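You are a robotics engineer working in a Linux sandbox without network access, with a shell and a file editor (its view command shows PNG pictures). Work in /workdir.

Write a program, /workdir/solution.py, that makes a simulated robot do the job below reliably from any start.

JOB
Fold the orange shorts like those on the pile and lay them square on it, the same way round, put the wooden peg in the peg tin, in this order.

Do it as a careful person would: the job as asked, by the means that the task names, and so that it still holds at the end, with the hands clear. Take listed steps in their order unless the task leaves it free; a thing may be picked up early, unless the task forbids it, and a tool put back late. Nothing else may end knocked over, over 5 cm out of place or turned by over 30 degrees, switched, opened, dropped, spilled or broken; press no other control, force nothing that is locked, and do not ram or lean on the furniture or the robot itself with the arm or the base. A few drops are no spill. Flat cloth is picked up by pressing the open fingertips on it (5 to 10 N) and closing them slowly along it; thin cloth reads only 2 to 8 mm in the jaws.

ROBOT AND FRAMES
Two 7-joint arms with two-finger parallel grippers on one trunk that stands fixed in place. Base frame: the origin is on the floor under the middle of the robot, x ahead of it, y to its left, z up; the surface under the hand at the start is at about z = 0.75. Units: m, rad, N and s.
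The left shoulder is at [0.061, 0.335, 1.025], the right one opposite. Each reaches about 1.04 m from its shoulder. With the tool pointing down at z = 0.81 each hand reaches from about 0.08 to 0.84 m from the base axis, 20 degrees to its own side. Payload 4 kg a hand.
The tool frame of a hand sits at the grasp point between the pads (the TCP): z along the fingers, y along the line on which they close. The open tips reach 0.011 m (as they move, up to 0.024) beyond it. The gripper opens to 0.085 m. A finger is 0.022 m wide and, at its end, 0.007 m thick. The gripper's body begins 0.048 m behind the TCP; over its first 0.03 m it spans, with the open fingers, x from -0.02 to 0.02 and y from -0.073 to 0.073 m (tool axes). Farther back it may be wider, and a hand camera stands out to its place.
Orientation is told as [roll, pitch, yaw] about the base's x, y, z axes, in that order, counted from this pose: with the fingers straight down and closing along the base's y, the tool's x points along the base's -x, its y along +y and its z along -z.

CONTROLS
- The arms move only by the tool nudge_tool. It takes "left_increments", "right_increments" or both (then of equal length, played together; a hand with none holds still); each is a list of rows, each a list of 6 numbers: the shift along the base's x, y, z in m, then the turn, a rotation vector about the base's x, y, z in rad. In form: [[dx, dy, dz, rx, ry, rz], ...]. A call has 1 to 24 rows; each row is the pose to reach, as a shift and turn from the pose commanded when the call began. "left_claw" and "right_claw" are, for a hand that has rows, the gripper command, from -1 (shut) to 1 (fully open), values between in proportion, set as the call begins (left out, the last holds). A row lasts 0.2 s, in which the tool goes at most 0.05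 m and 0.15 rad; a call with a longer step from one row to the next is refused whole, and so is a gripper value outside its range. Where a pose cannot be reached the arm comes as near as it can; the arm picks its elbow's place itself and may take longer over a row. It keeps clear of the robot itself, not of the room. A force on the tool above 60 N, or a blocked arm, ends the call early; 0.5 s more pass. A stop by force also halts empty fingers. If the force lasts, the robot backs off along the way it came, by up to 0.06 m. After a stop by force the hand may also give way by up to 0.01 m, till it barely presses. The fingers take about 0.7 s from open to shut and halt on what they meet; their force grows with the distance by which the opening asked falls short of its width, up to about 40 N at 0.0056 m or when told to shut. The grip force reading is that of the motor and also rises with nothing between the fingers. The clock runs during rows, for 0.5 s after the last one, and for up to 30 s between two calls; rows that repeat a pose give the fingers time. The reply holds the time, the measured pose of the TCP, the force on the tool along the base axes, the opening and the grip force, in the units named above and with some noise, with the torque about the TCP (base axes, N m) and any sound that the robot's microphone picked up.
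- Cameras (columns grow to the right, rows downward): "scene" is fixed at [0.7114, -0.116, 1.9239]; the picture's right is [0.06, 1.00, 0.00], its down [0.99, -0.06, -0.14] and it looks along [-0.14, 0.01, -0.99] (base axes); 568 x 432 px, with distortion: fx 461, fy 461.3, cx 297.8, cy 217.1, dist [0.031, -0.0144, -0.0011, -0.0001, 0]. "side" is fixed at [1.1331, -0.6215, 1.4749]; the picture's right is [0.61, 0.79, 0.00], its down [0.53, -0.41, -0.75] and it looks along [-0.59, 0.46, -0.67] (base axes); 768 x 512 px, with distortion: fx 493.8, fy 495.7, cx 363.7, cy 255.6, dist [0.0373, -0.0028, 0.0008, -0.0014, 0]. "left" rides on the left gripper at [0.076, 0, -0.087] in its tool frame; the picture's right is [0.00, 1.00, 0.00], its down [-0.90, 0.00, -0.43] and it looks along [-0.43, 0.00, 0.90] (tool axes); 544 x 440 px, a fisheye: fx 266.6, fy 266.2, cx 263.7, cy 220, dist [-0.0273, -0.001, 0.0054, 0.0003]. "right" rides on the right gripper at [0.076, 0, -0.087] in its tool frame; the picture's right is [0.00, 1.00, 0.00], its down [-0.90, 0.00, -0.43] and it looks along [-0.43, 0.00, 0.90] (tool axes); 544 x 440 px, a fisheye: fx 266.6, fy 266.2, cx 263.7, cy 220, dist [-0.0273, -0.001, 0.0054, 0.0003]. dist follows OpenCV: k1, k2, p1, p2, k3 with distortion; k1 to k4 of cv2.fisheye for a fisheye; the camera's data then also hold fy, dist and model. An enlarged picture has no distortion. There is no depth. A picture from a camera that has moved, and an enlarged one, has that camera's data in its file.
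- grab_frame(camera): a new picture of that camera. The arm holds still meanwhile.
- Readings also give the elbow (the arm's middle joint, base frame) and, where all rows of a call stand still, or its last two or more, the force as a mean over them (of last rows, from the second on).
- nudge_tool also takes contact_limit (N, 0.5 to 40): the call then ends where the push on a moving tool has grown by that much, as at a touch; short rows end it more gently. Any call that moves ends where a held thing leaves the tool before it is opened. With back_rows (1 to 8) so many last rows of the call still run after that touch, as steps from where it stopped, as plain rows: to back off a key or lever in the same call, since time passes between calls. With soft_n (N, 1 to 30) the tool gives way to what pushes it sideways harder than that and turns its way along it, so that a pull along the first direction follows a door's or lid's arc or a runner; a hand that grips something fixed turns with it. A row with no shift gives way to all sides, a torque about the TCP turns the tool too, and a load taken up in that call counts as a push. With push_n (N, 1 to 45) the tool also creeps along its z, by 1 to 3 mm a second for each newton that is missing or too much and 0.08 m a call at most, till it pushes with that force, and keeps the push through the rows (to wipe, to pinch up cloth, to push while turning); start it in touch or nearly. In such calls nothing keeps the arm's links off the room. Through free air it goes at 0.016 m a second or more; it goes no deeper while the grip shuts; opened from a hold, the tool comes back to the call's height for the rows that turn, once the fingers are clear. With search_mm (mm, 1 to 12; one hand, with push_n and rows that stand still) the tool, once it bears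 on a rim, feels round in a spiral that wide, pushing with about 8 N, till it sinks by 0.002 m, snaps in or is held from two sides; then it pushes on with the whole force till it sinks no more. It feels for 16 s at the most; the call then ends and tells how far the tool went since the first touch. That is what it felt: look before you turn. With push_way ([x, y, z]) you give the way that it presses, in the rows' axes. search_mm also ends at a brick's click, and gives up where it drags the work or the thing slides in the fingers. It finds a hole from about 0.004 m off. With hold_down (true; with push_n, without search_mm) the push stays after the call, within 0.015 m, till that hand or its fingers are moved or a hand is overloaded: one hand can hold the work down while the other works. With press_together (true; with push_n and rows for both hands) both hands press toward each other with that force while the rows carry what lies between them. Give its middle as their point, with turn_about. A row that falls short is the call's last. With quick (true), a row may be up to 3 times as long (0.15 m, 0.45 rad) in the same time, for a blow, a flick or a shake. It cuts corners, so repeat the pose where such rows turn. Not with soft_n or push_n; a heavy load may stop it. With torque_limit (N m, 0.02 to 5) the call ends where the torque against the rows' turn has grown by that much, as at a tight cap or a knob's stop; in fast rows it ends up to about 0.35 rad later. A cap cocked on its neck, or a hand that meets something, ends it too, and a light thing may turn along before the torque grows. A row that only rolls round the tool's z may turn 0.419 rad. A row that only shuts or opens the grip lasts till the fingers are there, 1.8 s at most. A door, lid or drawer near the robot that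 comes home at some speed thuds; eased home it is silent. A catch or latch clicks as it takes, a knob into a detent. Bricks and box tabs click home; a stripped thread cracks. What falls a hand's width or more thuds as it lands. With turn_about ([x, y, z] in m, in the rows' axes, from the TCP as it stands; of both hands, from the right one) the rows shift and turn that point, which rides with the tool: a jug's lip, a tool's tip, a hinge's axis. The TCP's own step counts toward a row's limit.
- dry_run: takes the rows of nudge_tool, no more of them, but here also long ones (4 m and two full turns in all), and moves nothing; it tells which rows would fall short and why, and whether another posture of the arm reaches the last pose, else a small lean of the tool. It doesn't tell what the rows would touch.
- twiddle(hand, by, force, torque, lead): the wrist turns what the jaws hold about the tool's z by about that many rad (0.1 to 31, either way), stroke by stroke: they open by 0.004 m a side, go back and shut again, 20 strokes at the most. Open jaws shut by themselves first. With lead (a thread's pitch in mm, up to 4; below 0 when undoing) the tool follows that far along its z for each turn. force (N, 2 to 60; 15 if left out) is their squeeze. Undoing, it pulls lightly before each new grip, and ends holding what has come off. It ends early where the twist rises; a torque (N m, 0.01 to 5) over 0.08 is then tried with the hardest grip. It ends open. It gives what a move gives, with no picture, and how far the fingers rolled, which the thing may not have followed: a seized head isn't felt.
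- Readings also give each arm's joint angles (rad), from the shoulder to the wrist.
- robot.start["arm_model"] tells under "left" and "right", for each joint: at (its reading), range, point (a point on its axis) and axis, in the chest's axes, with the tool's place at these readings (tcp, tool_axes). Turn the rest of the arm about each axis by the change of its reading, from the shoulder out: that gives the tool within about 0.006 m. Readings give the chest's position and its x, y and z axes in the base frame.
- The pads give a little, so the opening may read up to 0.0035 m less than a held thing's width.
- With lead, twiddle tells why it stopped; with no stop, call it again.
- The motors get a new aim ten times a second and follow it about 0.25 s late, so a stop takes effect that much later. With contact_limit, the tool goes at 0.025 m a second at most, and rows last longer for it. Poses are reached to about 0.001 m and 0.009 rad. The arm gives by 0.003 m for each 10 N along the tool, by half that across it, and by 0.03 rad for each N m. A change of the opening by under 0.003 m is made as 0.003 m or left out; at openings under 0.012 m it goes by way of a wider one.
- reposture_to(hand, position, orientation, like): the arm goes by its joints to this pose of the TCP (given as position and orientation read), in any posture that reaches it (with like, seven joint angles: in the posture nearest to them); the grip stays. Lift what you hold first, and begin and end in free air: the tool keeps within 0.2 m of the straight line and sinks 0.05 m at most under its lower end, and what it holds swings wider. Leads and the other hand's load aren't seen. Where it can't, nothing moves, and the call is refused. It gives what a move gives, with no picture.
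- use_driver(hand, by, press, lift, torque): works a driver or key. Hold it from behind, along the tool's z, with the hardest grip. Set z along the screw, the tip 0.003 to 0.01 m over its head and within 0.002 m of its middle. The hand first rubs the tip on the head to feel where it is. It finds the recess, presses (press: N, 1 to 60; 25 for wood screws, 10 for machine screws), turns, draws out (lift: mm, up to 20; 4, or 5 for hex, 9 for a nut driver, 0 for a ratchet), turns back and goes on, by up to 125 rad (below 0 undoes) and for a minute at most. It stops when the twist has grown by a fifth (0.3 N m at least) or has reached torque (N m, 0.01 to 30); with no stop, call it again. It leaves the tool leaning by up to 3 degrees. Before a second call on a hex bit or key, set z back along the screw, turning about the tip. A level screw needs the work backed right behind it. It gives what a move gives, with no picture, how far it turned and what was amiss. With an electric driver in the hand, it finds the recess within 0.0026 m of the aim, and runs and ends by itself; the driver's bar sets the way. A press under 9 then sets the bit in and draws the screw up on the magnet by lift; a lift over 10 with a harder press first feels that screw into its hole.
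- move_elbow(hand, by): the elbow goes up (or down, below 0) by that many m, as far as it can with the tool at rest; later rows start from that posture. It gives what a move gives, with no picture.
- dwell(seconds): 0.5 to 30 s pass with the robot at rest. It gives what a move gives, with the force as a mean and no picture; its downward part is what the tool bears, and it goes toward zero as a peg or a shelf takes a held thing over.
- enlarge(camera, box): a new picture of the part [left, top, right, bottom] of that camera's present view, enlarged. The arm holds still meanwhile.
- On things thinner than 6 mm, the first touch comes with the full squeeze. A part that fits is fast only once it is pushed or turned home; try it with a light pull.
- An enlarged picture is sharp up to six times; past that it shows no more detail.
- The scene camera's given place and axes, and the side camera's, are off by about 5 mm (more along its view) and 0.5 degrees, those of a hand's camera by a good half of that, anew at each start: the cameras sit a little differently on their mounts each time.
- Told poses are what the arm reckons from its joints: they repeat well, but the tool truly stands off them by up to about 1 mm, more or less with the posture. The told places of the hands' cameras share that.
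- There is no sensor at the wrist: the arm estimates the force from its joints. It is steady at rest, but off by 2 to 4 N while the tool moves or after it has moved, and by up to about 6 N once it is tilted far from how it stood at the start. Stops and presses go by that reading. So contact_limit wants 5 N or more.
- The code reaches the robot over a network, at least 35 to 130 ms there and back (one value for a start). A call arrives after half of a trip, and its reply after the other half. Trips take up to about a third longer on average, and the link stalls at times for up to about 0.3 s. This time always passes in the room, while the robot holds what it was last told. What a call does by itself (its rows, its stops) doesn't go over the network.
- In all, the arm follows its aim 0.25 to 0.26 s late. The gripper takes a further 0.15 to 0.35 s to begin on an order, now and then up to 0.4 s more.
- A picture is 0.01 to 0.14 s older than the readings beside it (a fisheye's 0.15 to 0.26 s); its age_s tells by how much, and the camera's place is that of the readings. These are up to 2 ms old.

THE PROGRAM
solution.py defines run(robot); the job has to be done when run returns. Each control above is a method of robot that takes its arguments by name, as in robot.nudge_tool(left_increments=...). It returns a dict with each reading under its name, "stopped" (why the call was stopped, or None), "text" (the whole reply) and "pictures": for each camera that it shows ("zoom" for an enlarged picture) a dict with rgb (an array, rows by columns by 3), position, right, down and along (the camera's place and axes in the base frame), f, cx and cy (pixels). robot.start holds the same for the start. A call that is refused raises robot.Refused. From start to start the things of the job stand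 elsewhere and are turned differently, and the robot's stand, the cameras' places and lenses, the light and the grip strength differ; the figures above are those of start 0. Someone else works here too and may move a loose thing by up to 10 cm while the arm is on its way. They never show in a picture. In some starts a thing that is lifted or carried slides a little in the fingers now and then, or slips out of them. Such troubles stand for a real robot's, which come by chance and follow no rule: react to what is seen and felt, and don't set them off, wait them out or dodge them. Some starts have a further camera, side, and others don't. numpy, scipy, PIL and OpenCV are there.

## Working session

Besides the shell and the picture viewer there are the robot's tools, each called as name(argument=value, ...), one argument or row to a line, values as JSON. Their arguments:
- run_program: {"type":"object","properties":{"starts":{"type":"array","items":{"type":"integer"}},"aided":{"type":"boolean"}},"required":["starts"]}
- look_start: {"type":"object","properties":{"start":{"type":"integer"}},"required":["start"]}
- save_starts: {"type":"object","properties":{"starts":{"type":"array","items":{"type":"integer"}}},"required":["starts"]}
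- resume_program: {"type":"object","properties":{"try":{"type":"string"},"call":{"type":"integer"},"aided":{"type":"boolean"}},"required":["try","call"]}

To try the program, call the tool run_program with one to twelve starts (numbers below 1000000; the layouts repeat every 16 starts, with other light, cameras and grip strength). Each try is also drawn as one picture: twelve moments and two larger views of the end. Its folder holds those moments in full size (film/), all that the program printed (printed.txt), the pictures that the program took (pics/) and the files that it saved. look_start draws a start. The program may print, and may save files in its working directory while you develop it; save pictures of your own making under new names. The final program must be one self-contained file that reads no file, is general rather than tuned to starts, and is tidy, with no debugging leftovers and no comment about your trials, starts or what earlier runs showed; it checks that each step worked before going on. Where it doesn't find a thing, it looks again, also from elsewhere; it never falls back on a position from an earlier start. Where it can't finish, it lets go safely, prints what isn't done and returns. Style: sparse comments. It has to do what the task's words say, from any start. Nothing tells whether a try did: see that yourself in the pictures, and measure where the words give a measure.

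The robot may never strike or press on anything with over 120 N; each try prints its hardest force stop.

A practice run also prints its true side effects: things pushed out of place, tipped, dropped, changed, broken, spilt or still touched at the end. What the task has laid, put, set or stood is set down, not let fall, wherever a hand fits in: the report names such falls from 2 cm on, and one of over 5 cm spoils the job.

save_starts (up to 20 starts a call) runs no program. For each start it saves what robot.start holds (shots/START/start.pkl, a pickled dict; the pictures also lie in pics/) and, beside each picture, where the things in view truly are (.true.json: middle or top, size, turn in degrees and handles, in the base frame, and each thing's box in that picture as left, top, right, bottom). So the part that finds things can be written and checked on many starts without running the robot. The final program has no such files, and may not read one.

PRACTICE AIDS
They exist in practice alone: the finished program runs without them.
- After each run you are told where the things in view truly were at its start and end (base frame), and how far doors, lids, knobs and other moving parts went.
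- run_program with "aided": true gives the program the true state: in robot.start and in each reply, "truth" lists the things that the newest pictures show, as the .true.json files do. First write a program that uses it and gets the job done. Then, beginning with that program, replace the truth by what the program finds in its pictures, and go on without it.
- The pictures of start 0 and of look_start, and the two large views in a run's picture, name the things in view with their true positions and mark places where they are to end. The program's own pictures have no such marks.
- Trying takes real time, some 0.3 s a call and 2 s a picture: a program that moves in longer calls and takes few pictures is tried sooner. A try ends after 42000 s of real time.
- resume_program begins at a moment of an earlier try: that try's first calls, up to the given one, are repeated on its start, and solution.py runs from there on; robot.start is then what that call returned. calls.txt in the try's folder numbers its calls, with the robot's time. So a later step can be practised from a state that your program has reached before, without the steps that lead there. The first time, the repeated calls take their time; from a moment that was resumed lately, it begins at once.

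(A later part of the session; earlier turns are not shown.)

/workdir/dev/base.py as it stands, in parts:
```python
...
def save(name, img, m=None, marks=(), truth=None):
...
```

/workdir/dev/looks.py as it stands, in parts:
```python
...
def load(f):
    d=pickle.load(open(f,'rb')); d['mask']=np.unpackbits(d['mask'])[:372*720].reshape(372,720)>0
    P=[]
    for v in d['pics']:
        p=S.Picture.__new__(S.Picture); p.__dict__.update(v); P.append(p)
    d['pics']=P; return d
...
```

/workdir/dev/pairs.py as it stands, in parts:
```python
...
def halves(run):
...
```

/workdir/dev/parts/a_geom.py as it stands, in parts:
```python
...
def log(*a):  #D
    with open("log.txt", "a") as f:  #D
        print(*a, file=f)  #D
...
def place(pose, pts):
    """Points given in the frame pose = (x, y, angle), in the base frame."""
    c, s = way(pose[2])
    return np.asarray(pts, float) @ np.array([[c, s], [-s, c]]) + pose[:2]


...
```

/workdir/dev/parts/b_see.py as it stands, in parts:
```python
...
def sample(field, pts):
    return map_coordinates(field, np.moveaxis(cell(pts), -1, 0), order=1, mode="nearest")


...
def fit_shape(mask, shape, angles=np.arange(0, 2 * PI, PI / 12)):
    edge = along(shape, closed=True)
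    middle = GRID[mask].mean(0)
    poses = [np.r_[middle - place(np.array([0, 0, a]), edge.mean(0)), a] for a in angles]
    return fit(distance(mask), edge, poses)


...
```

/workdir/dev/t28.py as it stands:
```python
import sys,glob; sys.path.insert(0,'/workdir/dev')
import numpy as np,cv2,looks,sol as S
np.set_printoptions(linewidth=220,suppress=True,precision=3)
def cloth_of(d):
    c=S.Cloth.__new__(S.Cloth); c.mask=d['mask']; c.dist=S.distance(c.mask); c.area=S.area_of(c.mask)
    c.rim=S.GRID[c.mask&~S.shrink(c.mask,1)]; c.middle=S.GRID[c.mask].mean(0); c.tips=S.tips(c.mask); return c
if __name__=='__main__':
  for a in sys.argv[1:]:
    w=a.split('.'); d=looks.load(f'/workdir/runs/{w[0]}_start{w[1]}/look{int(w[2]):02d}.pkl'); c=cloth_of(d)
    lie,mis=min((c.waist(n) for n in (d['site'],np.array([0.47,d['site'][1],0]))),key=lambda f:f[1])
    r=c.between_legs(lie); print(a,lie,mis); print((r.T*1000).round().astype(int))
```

View /tmp/s.png

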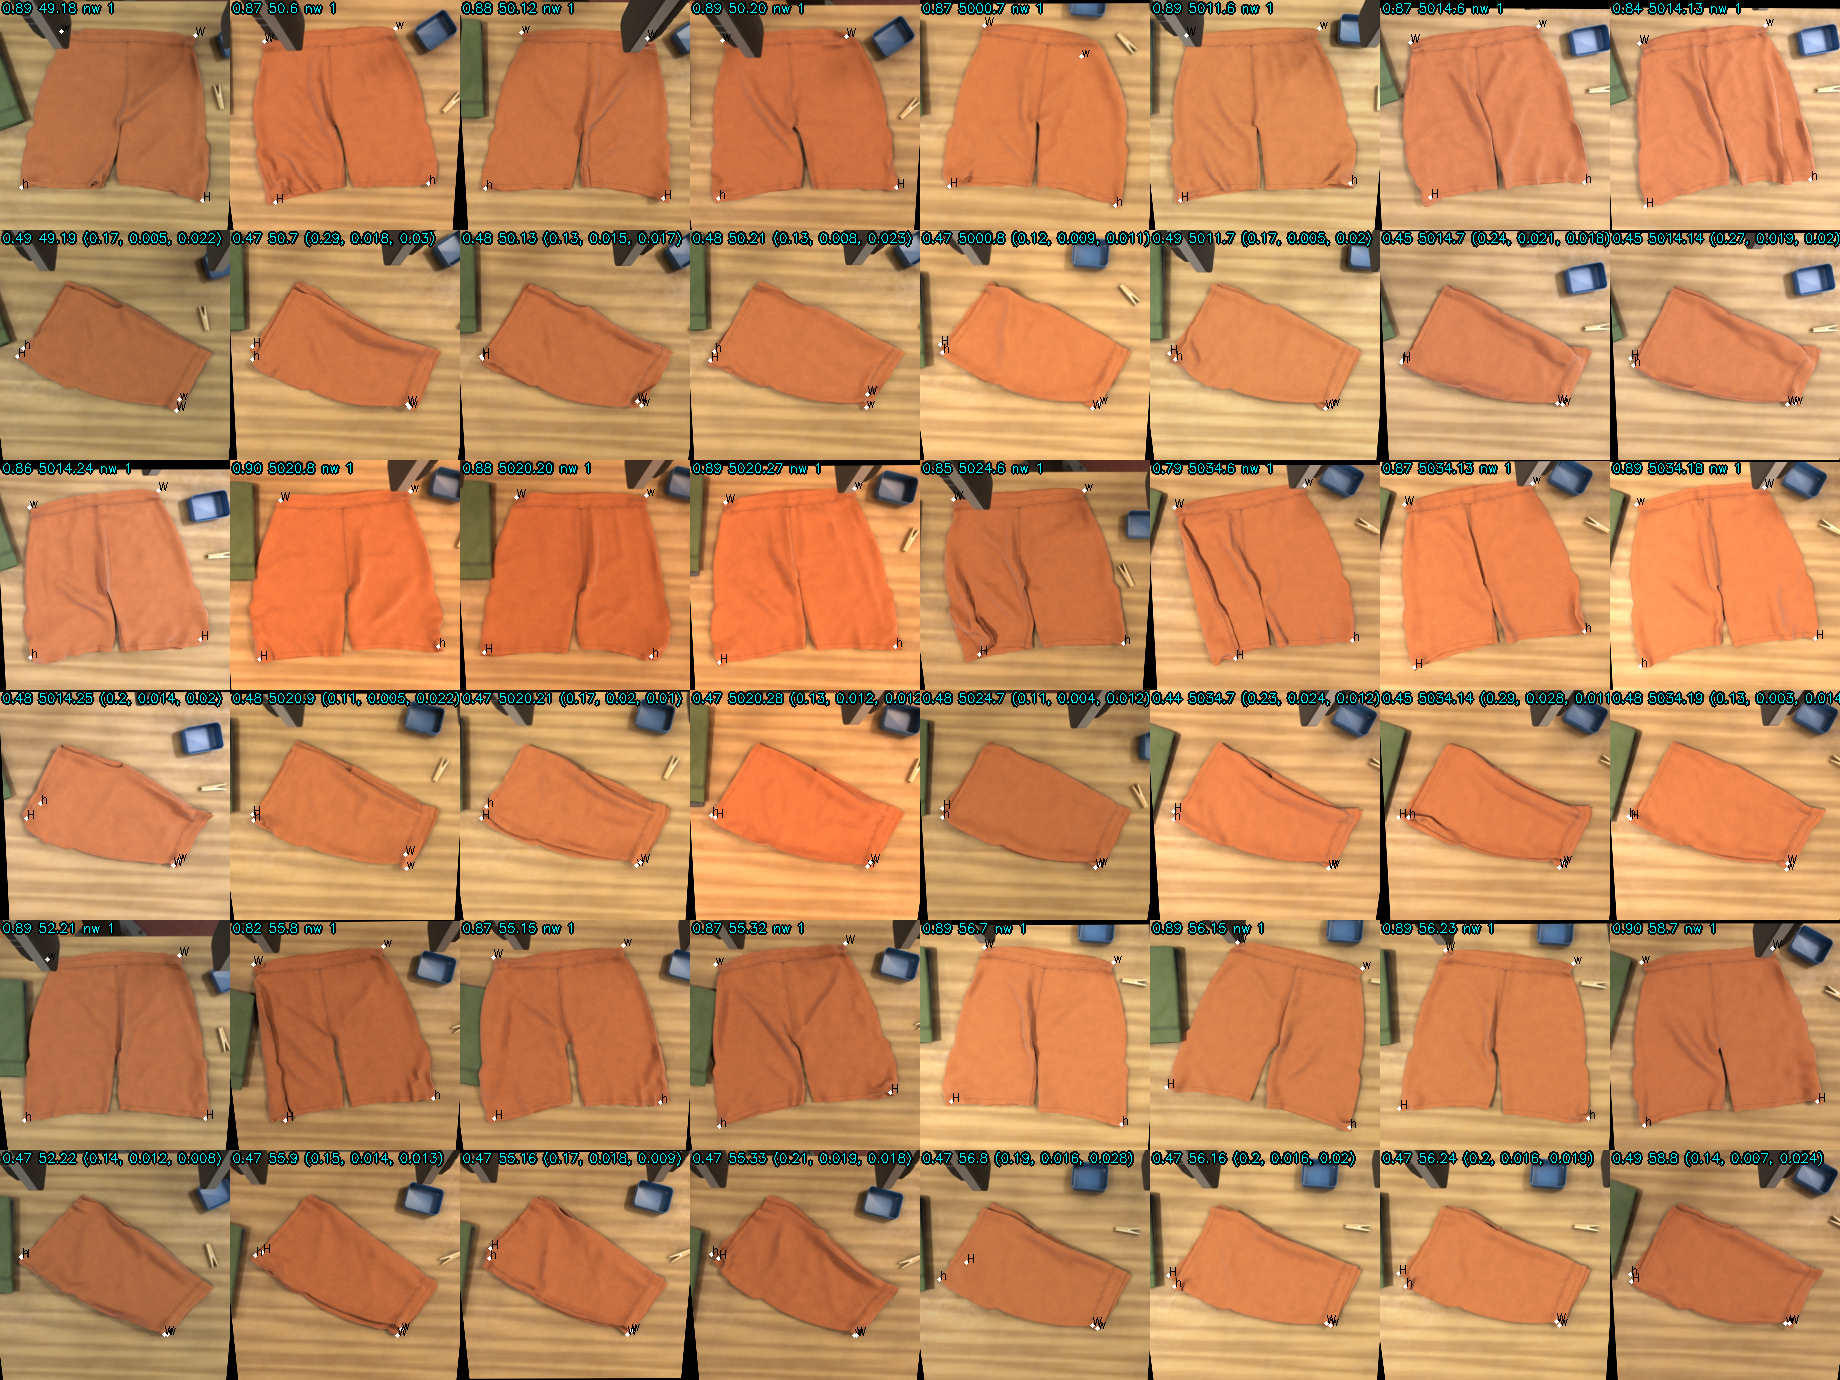

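View /tmp/p.png

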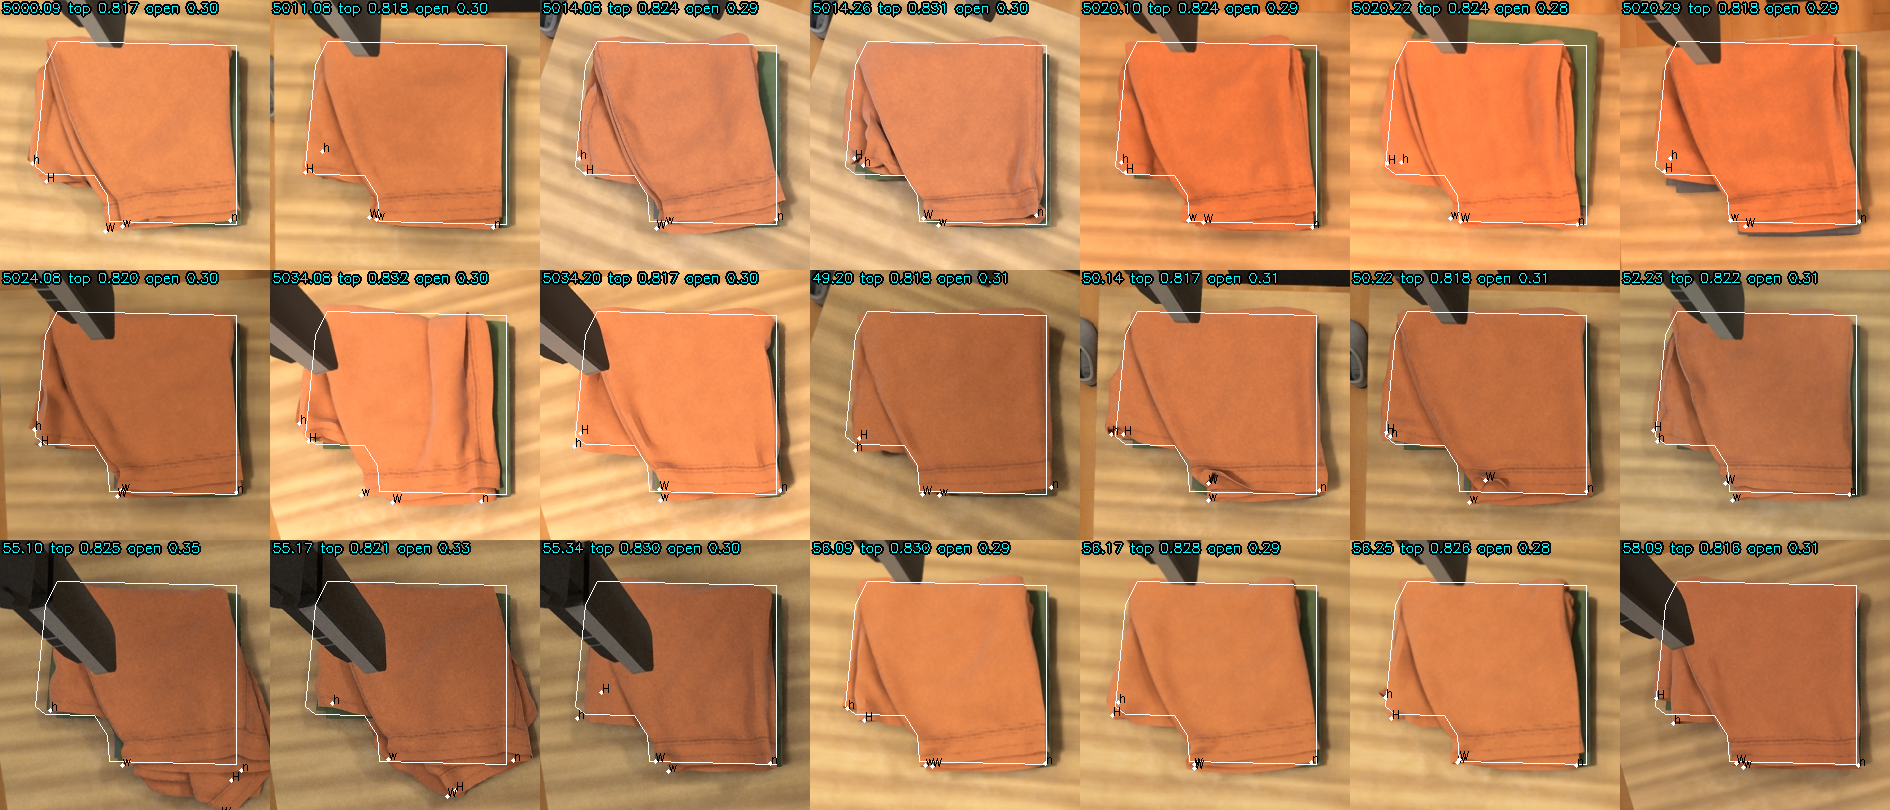

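```bash
cd /workdir; awk '/^LOOK 21/,/^LOOK 24/' runs/025_start5020/log.txt | cut -c1-200; grep -h "^PILE" runs/025_start5020/log.txt; for s in 49 58 5034; do echo == $s; grep -E "^(PEG|TIN|IN TIN|TROUBLE)" runs/025_start$s/log.txt | cut -c1-140; done
```

```text
LOOK 21 area 0.115 ([[0.642, -0.26, 0.77], [0.606, -0.246, 0.761], [0.776, 0.184, 0.77], [0.767, 0.198, 0.759]], [0.611, 0.277, 0.759], 0.47, 0.787)
HALF [ 0.624  0.283 -2.106] misfit 0.17 short 0.020 out 0.010 off [-0.019  0.017]
ACT pile
  n11  3s t634.4 l 0.450 0.551 1.119 w85.2 F3 q-1.0,0.4 r 0.436 -0.508 1.155 w85.2 F1 q0.2,0.2
PILE [ 0.352 -0.318  0.008] 0.05
  n16  4s t638.7 l 0.514 0.040 0.817 w70.4 F1 q0.2,0.8 r 0.692 -0.068 0.816 w70.4 F1 q0.5,1.2
  n1 c 18s t641.2 l 0.516 0.041 0.772 w70.4 F4 q0.2,0.9 r 0.693 -0.069 0.773 w70.4 F3 q0.5,1.3
  n1 p 13s t641.9 l 0.516 0.041 0.771 w70.8 F6 q0.2,0.9 r 0.693 -0.069 0.772 w70.8 F6 q0.5,1.3
  n2 p 77s t646.2 l 0.517 0.039 0.780 w10.4 F10 q0.2,0.9 r 0.695 -0.066 0.781 w9.2 F10 q0.5,1.3
HELD 10.4 9.2
  n4  26s t647.6 l 0.515 0.041 0.844 w9.6 F2 q0.2,0.8 r 0.693 -0.069 0.842 w8.8 F1 q0.5,1.2
RIDGE 9.6 8.8
  n9  39s t650.1 l 0.554 0.079 1.099 w9.2 F1 q-0.1,0.6 r 0.655 -0.107 1.100 w8.8 F1 q0.5,0.8
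  n11  49s t653.8 l 0.612 -0.352 1.094 w8.8 F4 q0.7,1.0 r 0.609 -0.563 1.091 w9.2 F2 q-0.3,0.8
  n18  73s t658.9 l 0.371 -0.349 0.828 w8.8 F2 q1.1,1.1 r 0.368 -0.559 0.830 w8.0 F2 q-0.7,0.6
  n1  24s t661.0 l 0.371 -0.350 0.830 w40.8 F1 q1.1,1.1 r 0.366 -0.561 0.830 w40.0 F3 q-0.7,0.6
  n6  14s t662.9 l 0.321 -0.350 0.938 w40.8 F2 q1.1,1.0 r 0.316 -0.562 0.940 w40.0 F2 q-0.7,0.3
  n21  3s t667.7 l 0.449 0.551 1.121 w85.2 F2 q-0.7,0.3 r 0.555 -0.310 1.155 w85.2 F1 q0.1,0.4
  n10  2s t670.5 l 0.451 0.549 1.120 w85.2 F2 q-0.7,0.3 r 0.280 -0.625 1.155 w85.2 F1 q-0.6,0.1
LOOK 22 pile beyond [  0.   1.  -4. -17.] short 0.028 out 0.014 excess 0.008 True {'name': 'orange walking shorts', 'centre': [0.476, -0.458, 0.791], 'corners': [[0.539, -0.62, 0.774], [0.619, -0.329,
  n12  3s t674.4 l 0.530 0.117 1.260 w85.2 F1 q0.3,0.4 r 0.530 -0.165 1.261 w85.2 F1 q0.3,0.4
PILE MOVED
  n11  3s t678.8 l 0.450 0.548 1.120 w85.2 F3 q-0.7,0.3 r 0.437 -0.507 1.154 w85.2 F1 q-0.4,0.2
  n4  1s t681.0 l 0.450 0.550 1.120 w85.2 F1 q-0.7,0.3 r 0.404 -0.350 1.204 w85.2 F1 q-0.2,0.0
  n6  2s t683.7 l 0.450 0.550 1.119 w85.2 F1 q-0.7,0.3 r 0.652 -0.349 1.207 w85.2 F1 q-0.1,0.6
  n9  2s t686.9 l 0.450 0.550 1.120 w85.2 F1 q-0.7,0.3 r 0.534 -0.001 1.204 w85.2 F2 q0.6,0.6
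  n12  3s t690.8 l 0.451 0.550 1.120 w85.2 F1 q-0.7,0.3 r 0.353 -0.499 1.204 w85.2 F2 q-0.2,-0.0
LOOK 23 area 0.067 ([[0.531, -0.611, 0.767], [0.529, -0.59, 0.778], [0.612, -0.517, 0.771], [0.616, -0.502, 0.761]], [0.619, -0.329, 0.775], 0.28, 0.824)
HALF [ 0.425 -0.127 -1.857] misfit 0.58 short 0.204 out 0.004 off [0.436 0.049]
ACT strip
  at right [ 0.51 -0.59  0.8   1.83  0.   -0.  ]
  n15  4s t695.6 l 0.450 0.550 1.120 w85.2 F1 q-0.7,0.3 r 0.511 -0.589 0.850 w45.2 F1 q-0.3,0.7
  n1 c 21s t698.2 l 0.450 0.550 1.120 w85.2 F2 q-0.7,0.3 r 0.512 -0.590 0.809 w45.6 F2 q-0.3,0.8 stopped in row 1 (right hand): the force on the tool changed by as much as was asked; the commanded pos
  n1 p 11s t699.0 l 0.450 0.550 1.120 w85.2 F1 q-0.7,0.3 r 0.512 -0.590 0.809 w45.6 F3 q-0.3,0.8
  n2 p 21s t700.8 l 0.450 0.550 1.120 w85.2 F2 q-0.7,0.3 r 0.513 -0.591 0.812 w3.2 F5 q-0.3,0.8
HELD 3.2
  n14  47s t705.0 l 0.450 0.550 1.120 w85.2 F1 q-0.7,0.3 r 0.514 -0.260 1.247 w2.8 F2 q0.3,0.3
  n14  30s t708.3 l 0.450 0.550 1.120 w85.2 F1 q-0.7,0.3 r 0.520 0.040 1.470 w2.8 F5 q0.7,0.3
  n12  31s t712.1 l 0.450 0.550 1.120 w85.2 F1 q-0.7,0.3 r 0.796 -0.083 1.177 w2.8 F3 q0.3,0.7
  n13  32s t716.0 l 0.450 0.550 1.120 w85.2 F1 q-0.7,0.3 r 0.800 -0.480 0.798 w2.8 F1 q-0.2,1.2
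  n1  12s t717.4 l 0.450 0.550 1.120 w85.2 F1 q-0.7,0.3 r 0.800 -0.480 0.798 w40.0 F0 q-0.2,1.2
  n5  16s t718.9 l 0.450 0.550 1.120 w85.2 F2 q-0.7,0.3 r 0.792 -0.478 0.907 w40.0 F2 q-0.2,1.1
  n12  6s t722.7 l 0.530 0.117 1.261 w85.2 F2 q0.3,0.4 r 0.531 -0.164 1.260 w85.2 F2 q0.5,0.3
PILE MOVED
  n11  3s t727.0 l 0.451 0.548 1.119 w85.2 F1 q-0.7,0.3 r 0.436 -0.507 1.156 w85.2 F2 q-0.2,0.2
PILE [ 0.321 -0.304 -0.067] 0.04
SITE [ 0.355 -0.06   0.087] cost 0.00044
SITE2 [ 0.6    0.245 -2.094] cost 0.00000
LOOK 24 area 0.106 ([[0.835, -0.477, 0.782], [0.701, 0.138, 0.773], [0.678, 0.023, 0.766], [0.846, -0.103, 0.755]], [0.868, 0.0, 0.76], 0.43, 0.806)
PILE [ 0.349 -0.311  0.011] 0.03
PILE [ 0.351 -0.318  0.012] 0.04
PILE [ 0.352 -0.318  0.008] 0.05
PILE MOVED
PILE MOVED
PILE [ 0.321 -0.304 -0.067] 0.04
PILE [ 0.32  -0.305 -0.07 ] 0.04
== 49
PEG [0.502 0.391 0.245] [38, 39]
TIN [0.343 0.444 1.869]
TROUBLE stopped in row 14 (right hand): the held thing left the tool; the commanded pose is now the measured one
TIN [0.343 0.448 1.869]
IN TIN None False
PEG [0.505 0.396 0.197] [36]
PEG HELD 0.0
TROUBLE the peg is not in the fingers
TIN [0.343 0.448 1.871]
IN TIN None False
PEG [0.443 0.325 0.165] [32]
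PEG HELD 0.0151
TIN [0.343 0.449 1.874]
IN TIN [0.34218182 0.44678818 1.8925469 ] True
== 58
PEG [0.482 0.277 1.03 ] [26]
TIN [0.347 0.194 1.052]
TIN [0.344 0.19  1.052]
IN TIN None False
PEG [0.481 0.277 1.064] [28]
PEG HELD 0.0
TROUBLE the peg is not in the fingers
TIN [0.344 0.19  1.052]
IN TIN None False
PEG [0.462 0.183 1.071] [26]
PEG HELD 0.0157
TIN [0.344 0.19  1.055]
IN TIN [0.34318369 0.18997162 1.06369783] True
== 5034
PEG [0.484 0.285 1.088] [37, 31]
TIN [0.35  0.198 1.06 ]
TIN [0.345 0.194 1.06 ]
IN TIN None False
PEG [0.48  0.281 1.03 ] [37]
PEG HELD 0.0
TROUBLE the peg is not in the fingers
TIN [0.345 0.193 1.06 ]
IN TIN None False
PEG [0.564 0.311 0.983] [41]
PEG HELD 0.0151
TIN [0.345 0.194 1.061]
IN TIN [0.34299344 0.19408568 1.10714877] True
```

```bash
cd /workdir; awk '/^LOOK 9 /,/^LOOK 10 /' runs/025_start55/log.txt | cut -c1-200;  awk '/^LOOK 16 /,/^LOOK 17 /' runs/025_start55/log.txt | cut -c1-200; for r in 017 024 025; do for d in runs/${r}_*; do awk -v d=${d#runs/} '/^ACT pile/{p=1} p&&/^(HELD|RIDGE)/{printf "%s ", $0} p&&/^LOOK/{for(i=1;i<=NF;i++) if($i=="out") printf "%s out %s\n", d, $(i+1); p=0}' $d/log.txt; done; done; cat dev/build.py; head -30 runs/025_start5014/calls.txt | cut -c1-150
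```

```text
LOOK 9 area 0.114 ([[0.57, -0.078, 0.757], [0.578, -0.098, 0.782], [0.79, 0.322, 0.781], [0.806, 0.31, 0.759]], [0.664, 0.424, 0.754], 0.47, 0.786)
HALF [ 0.677  0.431 -2.31 ] misfit 0.15 short 0.014 out 0.013 off [-0.025  0.021]
ACT pile
  n10  3s t282.3 l 0.451 0.549 1.121 w85.2 F3 q-0.9,0.4 r 0.541 -0.347 1.156 w84.8 F2 q0.2,0.3
PILE [ 0.494 -0.132 -0.158] 0.03
  n14  4s t286.7 l 0.521 0.217 0.818 w70.3 F3 q-0.3,0.6 r 0.671 0.073 0.818 w70.1 F2 q0.9,1.2
  n1 c 29s t289.2 l 0.521 0.216 0.774 w70.8 F6 q-0.2,0.7 r 0.672 0.073 0.773 w70.1 F5 q0.8,1.3
  n1 p 18s t290.0 l 0.521 0.216 0.772 w70.8 F5 q-0.2,0.7 r 0.672 0.073 0.773 w70.3 F7 q0.8,1.3
  n2 p 87s t293.2 l 0.523 0.216 0.780 w11.2 F13 q-0.2,0.7 r 0.674 0.074 0.780 w12.4 F11 q0.8,1.3
HELD 11.2 12.4
  n4  26s t294.7 l 0.520 0.217 0.844 w10.3 F4 q-0.3,0.6 r 0.672 0.072 0.841 w11.2 F2 q0.9,1.2
RIDGE 10.3 11.2
  n11  54s t298.2 l 0.563 0.245 1.099 w10.0 F3 q-0.3,0.5 r 0.629 0.044 1.098 w4.8 F2 q0.5,0.8
  n12  39s t301.3 l 0.745 -0.212 1.091 w10.0 F4 q0.4,1.0 r 0.705 -0.419 1.093 w4.8 F2 q-0.1,0.8
  n20  83s t307.5 l 0.509 -0.165 0.831 w9.6 F4 q0.9,0.8 r 0.470 -0.371 0.831 w4.8 F3 q-0.9,0.7
  n1  22s t308.9 l 0.509 -0.165 0.830 w40.0 F4 q0.9,0.8 r 0.471 -0.372 0.830 w40.0 F2 q-0.9,0.7
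  n6  15s t311.3 l 0.459 -0.157 0.940 w39.6 F3 q0.9,0.6 r 0.421 -0.364 0.940 w40.0 F1 q-0.3,0.0
  n17  4s t316.2 l 0.450 0.549 1.121 w85.2 F3 q-0.4,0.3 r 0.695 -0.170 1.155 w85.2 F1 q0.2,0.7
  n10  3s t319.8 l 0.450 0.552 1.120 w85.2 F3 q-0.4,0.3 r 0.373 -0.433 1.155 w85.2 F2 q-0.4,-0.0
LOOK 10 pile beyond [ -7. -24.  66.  48.] short 0.022 out 0.066 excess 0.055 False {'name': 'orange walking shorts', 'centre': [0.651, -0.233, 0.79], 'corners': [[0.815, -0.154, 0.752], [0.507, -0.149
LOOK 16 area 0.113 ([[0.564, -0.081, 0.756], [0.592, -0.085, 0.785], [0.798, 0.323, 0.767], [0.81, 0.312, 0.754]], [0.668, 0.424, 0.753], 0.47, 0.787)
HALF [ 0.673  0.428 -2.279] misfit 0.17 short 0.018 out 0.009 off [-0.02  0.02]
ACT pile
  n10  3s t495.4 l 0.450 0.548 1.121 w85.2 F2 q-0.9,0.4 r 0.546 -0.344 1.155 w85.2 F2 q0.2,0.4
PILE [ 0.494 -0.131 -0.158] 0.02
  n14  3s t499.9 l 0.523 0.210 0.817 w70.3 F3 q-0.2,0.6 r 0.679 0.069 0.818 w70.1 F1 q0.9,1.2
  n1 c 16s t502.4 l 0.523 0.208 0.773 w70.3 F3 q-0.1,0.7 r 0.678 0.070 0.773 w70.3 F4 q0.8,1.3
  n1 p 11s t503.1 l 0.524 0.209 0.772 w70.8 F6 q-0.1,0.7 r 0.679 0.071 0.773 w70.3 F6 q0.8,1.3
  n2 p 55s t506.7 l 0.526 0.209 0.779 w10.0 F14 q-0.2,0.7 r 0.682 0.072 0.779 w13.2 F11 q0.8,1.3
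HELD 10.0 13.2
  n4  19s t508.1 l 0.523 0.209 0.843 w7.9 F4 q-0.3,0.6 r 0.679 0.069 0.840 w10.3 F2 q0.9,1.2
RIDGE 7.9 10.3
  n11  34s t511.0 l 0.567 0.239 1.100 w7.6 F5 q-0.3,0.5 r 0.635 0.040 1.100 w6.5 F3 q0.6,0.8
  n12  39s t514.2 l 0.745 -0.211 1.091 w7.6 F3 q0.4,1.0 r 0.706 -0.417 1.092 w6.0 F2 q-0.1,0.8
  n20  107s t520.0 l 0.509 -0.164 0.832 w7.6 F4 q0.9,0.8 r 0.470 -0.372 0.830 w4.0 F3 q-0.9,0.7
  n1  31s t521.5 l 0.509 -0.164 0.831 w40.4 F3 q0.9,0.8 r 0.470 -0.372 0.831 w40.0 F2 q-0.9,0.7
  n6  22s t523.7 l 0.460 -0.156 0.941 w40.4 F3 q0.9,0.6 r 0.419 -0.364 0.941 w40.0 F4 q-0.3,0.0
  n17  4s t528.6 l 0.450 0.549 1.120 w85.2 F2 q-0.4,0.3 r 0.695 -0.169 1.155 w85.2 F1 q0.2,0.7
  n10  3s t532.1 l 0.450 0.551 1.120 w85.2 F2 q-0.4,0.3 r 0.373 -0.433 1.155 w85.2 F2 q-0.4,-0.0
LOOK 17 pile beyond [  3. -20.  41.  32.] short 0.018 out 0.045 excess 0.030 False {'name': 'orange walking shorts', 'centre': [0.629, -0.252, 0.794], 'corners': [[0.756, -0.136, 0.793], [0.499, -0.15
HELD 10.4 12.0 RIDGE 8.4 7.6 017_start27 out 0.019
HELD 10.8 8.4 RIDGE 8.8 8.4 017_start27 out 0.015
HELD 8.4 6.8 RIDGE 8.0 6.8 017_start29 out 0.009
HELD 7.2 11.2 RIDGE 6.8 7.6 017_start29 out 0.014
HELD 10.9 11.5 RIDGE 9.9 8.0 017_start32 out 0.016
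HELD 12.8 13.1 RIDGE 9.3 12.8 017_start32 out 0.016
HELD 10.8 12.2 RIDGE 8.6 11.5 017_start33 out 0.013
HELD 10.4 10.4 RIDGE 7.9 10.1 017_start33 out 0.018
HELD 10.8 10.8 RIDGE 10.1 8.0 017_start35 out 0.014
HELD 9.1 7.2 RIDGE 8.0 7.2 017_start35 out 0.010
HELD 8.0 8.0 RIDGE 7.6 6.4 017_start36 out 0.013
HELD 8.4 9.6 RIDGE 8.0 7.2 017_start36 out 0.017
HELD 11.2 12.5 RIDGE 9.6 8.9 017_start37 out 0.011
HELD 9.9 7.6 RIDGE 9.9 7.3 017_start37 out 0.015
HELD 10.8 8.0 RIDGE 7.1 7.1 017_start38 out 0.017
HELD 8.5 10.3 RIDGE 6.4 9.9 017_start38 out 0.019
HELD 10.3 10.8 RIDGE 9.2 9.9 017_start38 out 0.011
HELD 11.2 10.8 RIDGE 10.3 10.0 017_start39 out 0.015
HELD 9.6 10.0 RIDGE 9.2 10.0 017_start39 out 0.011
HELD 7.9 7.9 RIDGE 7.3 6.4 017_start40 out 0.011
HELD 7.7 12.4 RIDGE 7.1 12.1 017_start41 out 0.016
HELD 7.1 9.3 RIDGE 6.8 9.3 017_start41 out 0.018
HELD 7.3 7.3 RIDGE 6.3 7.3 017_start42 out 0.017
HELD 8.0 9.1 RIDGE 7.7 8.8 017_start42 out 0.012
HELD 10.7 9.7 RIDGE 10.1 8.0 024_start5000 out 0.014
HELD 8.5 8.9 RIDGE 6.7 8.5 024_start5001 out 0.013
HELD 3.9 7.2 RIDGE 3.6 7.2 024_start5011 out 0.021
HELD 10.8 11.1 RIDGE 10.5 11.1 024_start5011 out 0.012
HELD 8.1 9.9 RIDGE 7.5 9.6 HELD 9.2 7.6 RIDGE 9.2 6.8 024_start5013 out 0.008
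HELD 8.1 7.3 RIDGE 7.3 6.7 024_start5014 out 0.010
HELD 10.4 11.2 RIDGE 9.5 10.9 024_start5014 out 0.015
HELD 9.5 10.4 RIDGE 8.4 10.4 024_start5014 out 0.011
HELD 8.0 6.8 RIDGE 6.4 6.4 024_start5020 out 0.014
HELD 8.0 7.6 RIDGE 7.2 6.8 024_start5020 out 0.014
HELD 8.0 7.6 RIDGE 8.0 7.2 024_start5020 out 0.016
HELD 11.1 8.9 RIDGE 9.2 8.1 024_start5022 out 0.024
HELD 10.4 7.0 RIDGE 10.4 6.7 024_start5022 out 0.009
HELD 9.6 8.9 RIDGE 9.2 8.1 024_start5022 out 0.012
HELD 11.3 9.7 RIDGE 9.2 9.2 024_start5024 out 0.026
HELD 8.5 9.9 RIDGE 7.6 8.5 024_start5024 out 0.017
HELD 7.4 8.6 RIDGE 6.6 7.4 024_start5025 out 0.010
HELD 7.5 6.5 RIDGE 7.5 6.5 024_start5028 out 0.014
HELD 10.6 9.1 RIDGE 9.1 8.7 024_start5031 out 0.017
HELD 8.0 9.9 RIDGE 7.2 9.9 024_start5031 out 0.014
HELD 9.1 9.1 RIDGE 8.7 7.6 024_start5031 out 0.011
HELD 10.8 8.1 RIDGE 10.0 6.7 024_start5034 out 0.008
HELD 10.8 7.6 RIDGE 10.8 6.7 025_start49 out 0.010
HELD 10.9 7.9 RIDGE 9.9 6.3 025_start50 out 0.016
HELD 10.6 7.9 RIDGE 9.9 7.9 025_start50 out 0.016
HELD 10.7 12.4 RIDGE 10.5 9.7 025_start5000 out 0.014
HELD 12.9 9.9 RIDGE 12.0 9.6 025_start5011 out 0.011
HELD 10.1 7.3 RIDGE 9.5 6.7 025_start5014 out 0.015
HELD 8.4 8.4 RIDGE 8.1 8.1 025_start5014 out 0.014
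HELD 9.2 8.0 RIDGE 8.4 6.8 025_start5020 out 0.011
HELD 10.4 9.2 RIDGE 9.6 8.8 025_start5020 out 0.014
HELD 9.2 10.8 RIDGE 8.4 9.6 025_start5020 out 0.012
HELD 10.3 10.8 RIDGE 9.7 9.9 025_start5024 out 0.013
HELD 7.6 7.3 RIDGE 6.5 6.7 025_start5034 out 0.023
HELD 9.7 12.4 RIDGE 7.6 11.9 025_start5034 out 0.009
HELD 9.6 7.9 RIDGE 7.7 6.7 025_start52 out 0.011
HELD 11.2 12.4 RIDGE 10.3 11.2 025_start55 out 0.066
HELD 10.0 13.2 RIDGE 7.9 10.3 025_start55 out 0.045
HELD 9.6 11.5 RIDGE 8.9 11.5 025_start55 out 0.011
HELD 11.2 7.2 RIDGE 10.8 6.8 025_start56 out 0.014
HELD 9.7 7.6 RIDGE 7.2 6.8 025_start56 out 0.014
HELD 8.6 8.6 RIDGE 7.2 8.6 025_start56 out 0.016
HELD 10.2 9.0 RIDGE 9.6 8.3 025_start58 out 0.012
import sys,re,glob
src=''.join(open(f).read() for f in sorted(glob.glob('/workdir/dev/parts/*.py')))
open('/workdir/dev/sol.py','w').write(src)
if 'final' in sys.argv:
    src=''.join(l for l in src.splitlines(True) if not l.rstrip().endswith('#D'))
    src=re.sub(r'\n{4,}','\n\n\n',src).rstrip()+'\n'
if 'dry' in sys.argv:
    src="import sys\nsys.path.insert(0,'/workdir/dev')\nfrom dry import run\n"
open('/workdir/solution.py','w').write(src)
print(len(src.splitlines()),'lines')
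1 7.2 s reposture_to
2 13.8 s reposture_to
3 16.2 s nudge_tool
4 16.2 s enlarge
5 18.7 s nudge_tool
6 18.7 s enlarge
7 18.9 s enlarge
8 20.4 s nudge_tool
9 20.5 s enlarge
10 20.6 s enlarge
11 24.1 s nudge_tool
12 24.2 s enlarge
13 24.3 s enlarge
14 29.6 s nudge_tool
15 29.7 s enlarge
16 29.8 s enlarge
17 32.7 s nudge_tool
18 32.8 s enlarge
19 32.9 s enlarge
20 33.1 s enlarge
21 33.2 s enlarge
22 37.8 s nudge_tool
23 40.5 s nudge_tool
24 41.3 s nudge_tool
25 44.6 s nudge_tool
26 49.2 s nudge_tool
27 53.2 s nudge_tool
28 56.3 s nudge_tool
29 57.7 s nudge_tool
30 59.2 s nudge_tool
```

```bash
cd /workdir; cat > dev/t32.py <<'E'
import sys,re; sys.path.insert(0,'/workdir/dev')
import numpy as np,pairs,looks,sol as S,pickle
from t28 import cloth_of
np.set_printoptions(linewidth=200,suppress=True,precision=3)
R=[]
for run in sys.argv[1].split(','):
    for h in pairs.halves(run):
        if h['m'][0]>0.4 or len(h['held'])<2: continue
        G=[np.array(x.split(),float) for x in re.findall(r'\[([^\]]*)\]',h['at'])]
        l,r=G[-2:]
        if len(l)!=6: continue
        d=looks.load(f"{h['run']}/look{h['k']:02d}.pkl"); c=cloth_of(d)
        v=G[1][1] if len(G)==4 else float(re.search(r'\] (\S+) gap',h['at']).group(1)); u=G[1][0] if len(G)==4 else 0.395
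        w=G[1][2] if len(G)==4 else float(re.findall(r'width (\S+)\nACT halve',open(h['run']+'/log.txt').read())[[x['k'] for x in pairs.halves(run) if x['run']==h['run']].index(h['k'])])
        d2=looks.load(f"{h['run']}/look{h['k']+1:02d}.pkl"); c2=cloth_of(d2)
        lie,mis=S.fit_shape(c2.mask,S.HALF,d2['half_site'][2]+np.array([-0.2,0,0.2]))
        cr=S.sample(c2.dist,S.place(lie,np.array([[0.02,0],[0.12,0],[0.2,0],[0.27,0],[0.44,0.048]])))
        bulge=(cr[0]+cr[4])/2-cr[1:4].mean()
        H=[list(map(float,x.split()[1:3])) for x in h['held'][:2]]
        R.append([int(run),int(h['run'].split('start')[1]),h['k'],u,v,w,np.hypot(*l[4:]),np.hypot(*r[4:]),*H[0],*H[1],h['m'][1],bulge])
R=np.array(R); np.save('/tmp/R.npy',R)
for r in R[np.argsort(R[:,-1])]: print('%03d %4d.%02d u %.3f v %6.3f w %.3f lean %.1f %.1f held %4.1f %4.1f ridge %4.1f %4.1f short %.3f bulge %6.3f'%tuple(r))
print(np.corrcoef(R[:,3:].T)[-1]); print(np.corrcoef(R[:,3:].T)[6])
E
python3 dev/t32.py 016,017,024,025; grep -h -o "the arm would meet[^;]*" runs/01[2-7]*/log.txt runs/02*/log.txt | sort | uniq -c;  grep -h "^  gap" runs/02[45]*/log.txt | sort | uniq -c | head -20
```

```text
025 5034.13 u 0.395 v  0.014 w 0.008 lean 0.9 0.3 held  6.7  4.3 ridge  5.9  4.3 short 0.028 bulge -0.035
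025   50.06 u 0.395 v  0.005 w 0.006 lean 0.5 0.2 held  5.9  6.9 ridge  5.3  6.3 short 0.018 bulge -0.033
024 5014.28 u 0.410 v  0.009 w 0.008 lean 0.9 0.4 held  6.4  4.8 ridge  5.3  4.5 short 0.018 bulge -0.030
025 5014.06 u 0.395 v  0.013 w 0.000 lean 0.9 0.4 held  6.4  4.5 ridge  4.8  4.5 short 0.021 bulge -0.030
025 5034.06 u 0.395 v  0.015 w 0.000 lean 0.9 0.3 held  6.7  5.9 ridge  5.1  5.1 short 0.024 bulge -0.029
024 5020.16 u 0.410 v -0.011 w 0.008 lean 0.6 0.2 held  6.0  4.0 ridge  5.6  4.0 short 0.024 bulge -0.028
025 5014.13 u 0.395 v  0.026 w 0.006 lean 0.9 0.4 held  5.3  3.6 ridge  5.3  3.6 short 0.019 bulge -0.028
024 5014.12 u 0.410 v  0.010 w 0.006 lean 0.9 0.4 held  6.4  6.4 ridge  5.3  4.8 short 0.018 bulge -0.026
017   35.18 u 0.395 v  0.011 w 0.004 lean 0.3 0.4 held  8.0  7.6 ridge  7.2  7.2 short 0.021 bulge -0.026
024 5014.20 u 0.410 v  0.018 w 0.006 lean 0.9 0.4 held  6.4  3.6 ridge  5.3  3.6 short 0.020 bulge -0.025
025   56.15 u 0.395 v -0.020 w 0.024 lean 0.1 0.4 held  6.5  4.0 ridge  6.1  4.0 short 0.016 bulge -0.025
024 5020.33 u 0.410 v  0.016 w 0.006 lean 0.8 0.3 held  6.8  6.8 ridge  6.0  5.2 short 0.018 bulge -0.025
024 5020.23 u 0.410 v -0.021 w 0.012 lean 0.6 0.2 held  7.2  4.4 ridge  6.8  4.0 short 0.018 bulge -0.025
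025   56.07 u 0.395 v  0.010 w 0.000 lean 0.3 0.5 held  7.2  6.1 ridge  6.1  4.0 short 0.016 bulge -0.024
024 5031.07 u 0.410 v  0.007 w 0.004 lean 0.7 0.6 held  6.5  4.2 ridge  5.3  3.4 short 0.016 bulge -0.023
017   33.09 u 0.395 v  0.010 w 0.006 lean 0.2 0.5 held  7.2  6.8 ridge  6.1  4.0 short 0.016 bulge -0.023
017   37.07 u 0.395 v -0.017 w 0.012 lean 0.1 0.3 held  7.9  4.0 ridge  7.9  4.0 short 0.014 bulge -0.023
024 5011.28 u 0.410 v  0.000 w 0.002 lean 0.2 0.4 held  7.2  6.9 ridge  6.9  5.1 short 0.017 bulge -0.023
024 5011.16 u 0.410 v  0.011 w 0.004 lean 0.3 0.4 held  9.6  6.9 ridge  9.6  4.8 short 0.022 bulge -0.023
025   55.32 u 0.395 v  0.022 w 0.006 lean 0.6 0.5 held  6.0  8.4 ridge  5.6  4.0 short 0.019 bulge -0.022
024 5024.14 u 0.410 v  0.018 w 0.010 lean 0.5 0.2 held  8.5  7.1 ridge  8.0  6.9 short 0.022 bulge -0.022
017   29.18 u 0.395 v -0.011 w 0.008 lean 0.0 0.1 held  7.6  4.0 ridge  6.8  4.0 short 0.012 bulge -0.022
025   56.23 u 0.395 v  0.013 w 0.016 lean 0.4 0.6 held  7.2  7.6 ridge  6.5  4.0 short 0.016 bulge -0.022
024 5034.13 u 0.410 v  0.015 w 0.008 lean 0.9 0.3 held  5.7  4.1 ridge  4.1  4.1 short 0.019 bulge -0.021
024 5011.64 u 0.410 v -0.009 w 0.004 lean 0.1 0.3 held  7.5  9.9 ridge  7.2  8.7 short 0.015 bulge -0.021
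024 5024.06 u 0.410 v  0.015 w 0.008 lean 0.5 0.2 held  8.0  9.2 ridge  7.6  6.9 short 0.019 bulge -0.021
024 5011.71 u 0.410 v -0.020 w 0.010 lean 0.1 0.3 held  7.2  5.1 ridge  6.3  5.1 short 0.019 bulge -0.021
025 5020.20 u 0.395 v -0.009 w 0.010 lean 0.6 0.2 held  6.4  4.4 ridge  5.2  4.4 short 0.020 bulge -0.020
017   29.10 u 0.395 v  0.012 w 0.006 lean 0.3 0.2 held  7.2  4.0 ridge  7.2  4.0 short 0.015 bulge -0.019
017   32.08 u 0.395 v -0.010 w 0.010 lean 0.1 0.0 held  9.6  3.8 ridge  6.7  3.8 short 0.006 bulge -0.019
017   32.20 u 0.395 v -0.010 w 0.010 lean 0.2 0.0 held  8.0  6.7 ridge  7.0  6.4 short 0.010 bulge -0.018
017   33.17 u 0.395 v  0.011 w 0.008 lean 0.3 0.5 held  7.2  4.7 ridge  7.2  4.0 short 0.013 bulge -0.018
025 5020.08 u 0.395 v -0.007 w 0.010 lean 0.7 0.2 held  6.4  4.4 ridge  5.2  3.6 short 0.005 bulge -0.018
024 5031.33 u 0.410 v  0.007 w 0.008 lean 0.7 0.6 held  5.7  4.2 ridge  5.3  3.4 short 0.009 bulge -0.017
024 5034.29 u 0.410 v -0.015 w 0.008 lean 0.7 0.2 held  6.7  4.1 ridge  6.5  4.1 short 0.010 bulge -0.017
025   50.12 u 0.395 v -0.014 w 0.010 lean 0.1 0.0 held  6.3  3.6 ridge  6.3  3.6 short 0.015 bulge -0.017
025 5020.27 u 0.395 v  0.014 w 0.006 lean 0.8 0.2 held  8.0  4.0 ridge  8.0  4.0 short 0.012 bulge -0.016
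017   38.13 u 0.395 v -0.013 w 0.012 lean 0.9 0.3 held  7.6  3.9 ridge  6.0  3.9 short 0.010 bulge -0.016
025   55.15 u 0.395 v  0.000 w 0.020 lean 0.6 0.4 held  7.9  7.2 ridge  7.9  6.0 short 0.018 bulge -0.015
017   27.14 u 0.395 v  0.007 w 0.008 lean 0.6 0.1 held  8.4  4.0 ridge  8.0  4.0 short 0.007 bulge -0.015
017   38.06 u 0.395 v  0.022 w 0.010 lean 0.9 0.3 held  7.6  6.9 ridge  6.0  5.3 short 0.015 bulge -0.015
017   41.07 u 0.395 v -0.012 w 0.006 lean 0.1 0.2 held  5.9  4.0 ridge  5.6  4.0 short 0.005 bulge -0.015
024 5001.09 u 0.410 v -0.019 w 0.008 lean 0.1 0.2 held  5.6  5.9 ridge  5.6  4.4 short 0.007 bulge -0.014
025   55.08 u 0.395 v  0.020 w 0.010 lean 0.6 0.5 held  6.5  8.9 ridge  6.5  6.7 short 0.014 bulge -0.014
024 5031.25 u 0.410 v  0.011 w 0.004 lean 0.6 0.6 held  6.8  4.2 ridge  6.1  4.2 short 0.009 bulge -0.014
024 5013.06 u 0.410 v  0.012 w 0.006 lean 0.3 0.5 held  6.8  4.8 ridge  6.0  4.4 short 0.007 bulge -0.014
017   38.21 u 0.395 v -0.018 w 0.006 lean 0.8 0.3 held  8.0  3.9 ridge  6.0  3.9 short 0.012 bulge -0.013
025   50.20 u 0.395 v  0.014 w 0.008 lean 0.3 0.1 held  5.0  4.0 ridge  4.3  3.6 short 0.008 bulge -0.013
024 5022.13 u 0.410 v  0.013 w 0.008 lean 0.4 0.2 held  5.2  7.8 ridge  5.2  5.9 short 0.009 bulge -0.013
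017   36.07 u 0.395 v  0.023 w 0.008 lean 0.5 0.5 held  6.0  6.4 ridge  5.6  5.6 short 0.004 bulge -0.013
025   49.18 u 0.395 v -0.016 w 0.012 lean 0.0 0.3 held  4.8  4.3 ridge  4.8  4.3 short 0.005 bulge -0.013
017   37.16 u 0.395 v  0.004 w 0.010 lean 0.3 0.4 held  5.6  4.0 ridge  5.3  4.0 short 0.002 bulge -0.013
025 5011.06 u 0.395 v  0.006 w 0.000 lean 0.3 0.4 held  8.1  3.9 ridge  8.1  3.9 short 0.005 bulge -0.013
017   39.16 u 0.395 v  0.013 w 0.008 lean 0.6 0.5 held  6.5  7.9 ridge  4.8  5.6 short 0.008 bulge -0.012
024 5014.44 u 0.410 v  0.007 w 0.012 lean 0.9 0.4 held  8.1  5.9 ridge  5.3  5.9 short 0.014 bulge -0.012
025   52.21 u 0.395 v -0.016 w 0.020 lean 0.2 0.4 held  4.8 10.3 ridge  4.8  4.1 short 0.012 bulge -0.012
024 5022.28 u 0.410 v  0.006 w 0.010 lean 0.3 0.2 held  6.3  4.4 ridge  5.2  4.4 short 0.017 bulge -0.012
025 5024.06 u 0.395 v  0.015 w 0.004 lean 0.5 0.2 held  8.0  3.9 ridge  7.1  3.9 short 0.004 bulge -0.012
024 5000.29 u 0.410 v -0.003 w 0.012 lean 0.1 0.4 held  4.8  3.6 ridge  4.8  3.6 short 0.007 bulge -0.012
024 5025.06 u 0.410 v  0.014 w 0.006 lean 0.2 0.6 held  5.1  3.5 ridge  4.7  3.5 short 0.003 bulge -0.011
025 5034.18 u 0.395 v  0.003 w 0.012 lean 0.9 0.2 held  6.5  6.5 ridge  5.9  4.3 short 0.003 bulge -0.011
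017   39.06 u 0.395 v  0.020 w 0.006 lean 0.6 0.5 held  9.2  4.0 ridge  9.2  4.0 short 0.008 bulge -0.011
017   40.18 u 0.395 v -0.006 w 0.010 lean 0.2 0.4 held  7.9  4.0 ridge  7.7  3.5 short 0.008 bulge -0.011
017   41.15 u 0.395 v -0.020 w 0.006 lean 0.0 0.1 held  7.7  4.3 ridge  7.7  4.3 short 0.004 bulge -0.011
017   35.06 u 0.395 v  0.013 w 0.004 lean 0.3 0.4 held  8.0  4.4 ridge  7.6  4.0 short 0.008 bulge -0.010
025   58.07 u 0.395 v  0.008 w 0.004 lean 0.9 0.2 held  7.7  5.8 ridge  7.7  4.8 short 0.007 bulge -0.010
017   36.18 u 0.395 v  0.017 w 0.008 lean 0.4 0.5 held  7.2  8.8 ridge  6.8  4.8 short 0.007 bulge -0.010
025 5000.07 u 0.395 v  0.016 w 0.008 lean 0.4 0.7 held  7.6  4.0 ridge  7.6  4.0 short 0.009 bulge -0.010
017   27.06 u 0.395 v  0.006 w 0.006 lean 0.7 0.1 held  6.8  6.4 ridge  6.0  6.4 short 0.010 bulge -0.010
017   42.18 u 0.395 v  0.017 w 0.004 lean 0.8 0.3 held  7.3  4.6 ridge  6.6  4.6 short 0.008 bulge -0.009
017   42.11 u 0.395 v -0.019 w 0.004 lean 0.6 0.3 held  5.9  4.9 ridge  5.6  4.9 short 0.003 bulge -0.009
024 5022.20 u 0.410 v -0.021 w 0.012 lean 0.1 0.1 held  7.0  5.2 ridge  7.0  5.2 short 0.009 bulge -0.007
024 5028.12 u 0.410 v  0.000 w 0.002 lean 0.5 0.5 held  6.0  6.5 ridge  5.5  6.0 short 0.008 bulge -0.007
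025 5014.24 u 0.395 v -0.003 w 0.004 lean 0.9 0.4 held  5.9  4.5 ridge  5.3  4.5 short 0.014 bulge -0.005
[-0.121 -0.119  0.062 -0.176  0.014 -0.016 -0.042  0.098 -0.035 -0.779  1.   ]
[ 0.058  0.206  0.091 -0.021  0.141  0.028  1.     0.059  0.717  0.206 -0.042]
      2 the arm would meet the other arm
     10 the arm would meet the robot's body
```

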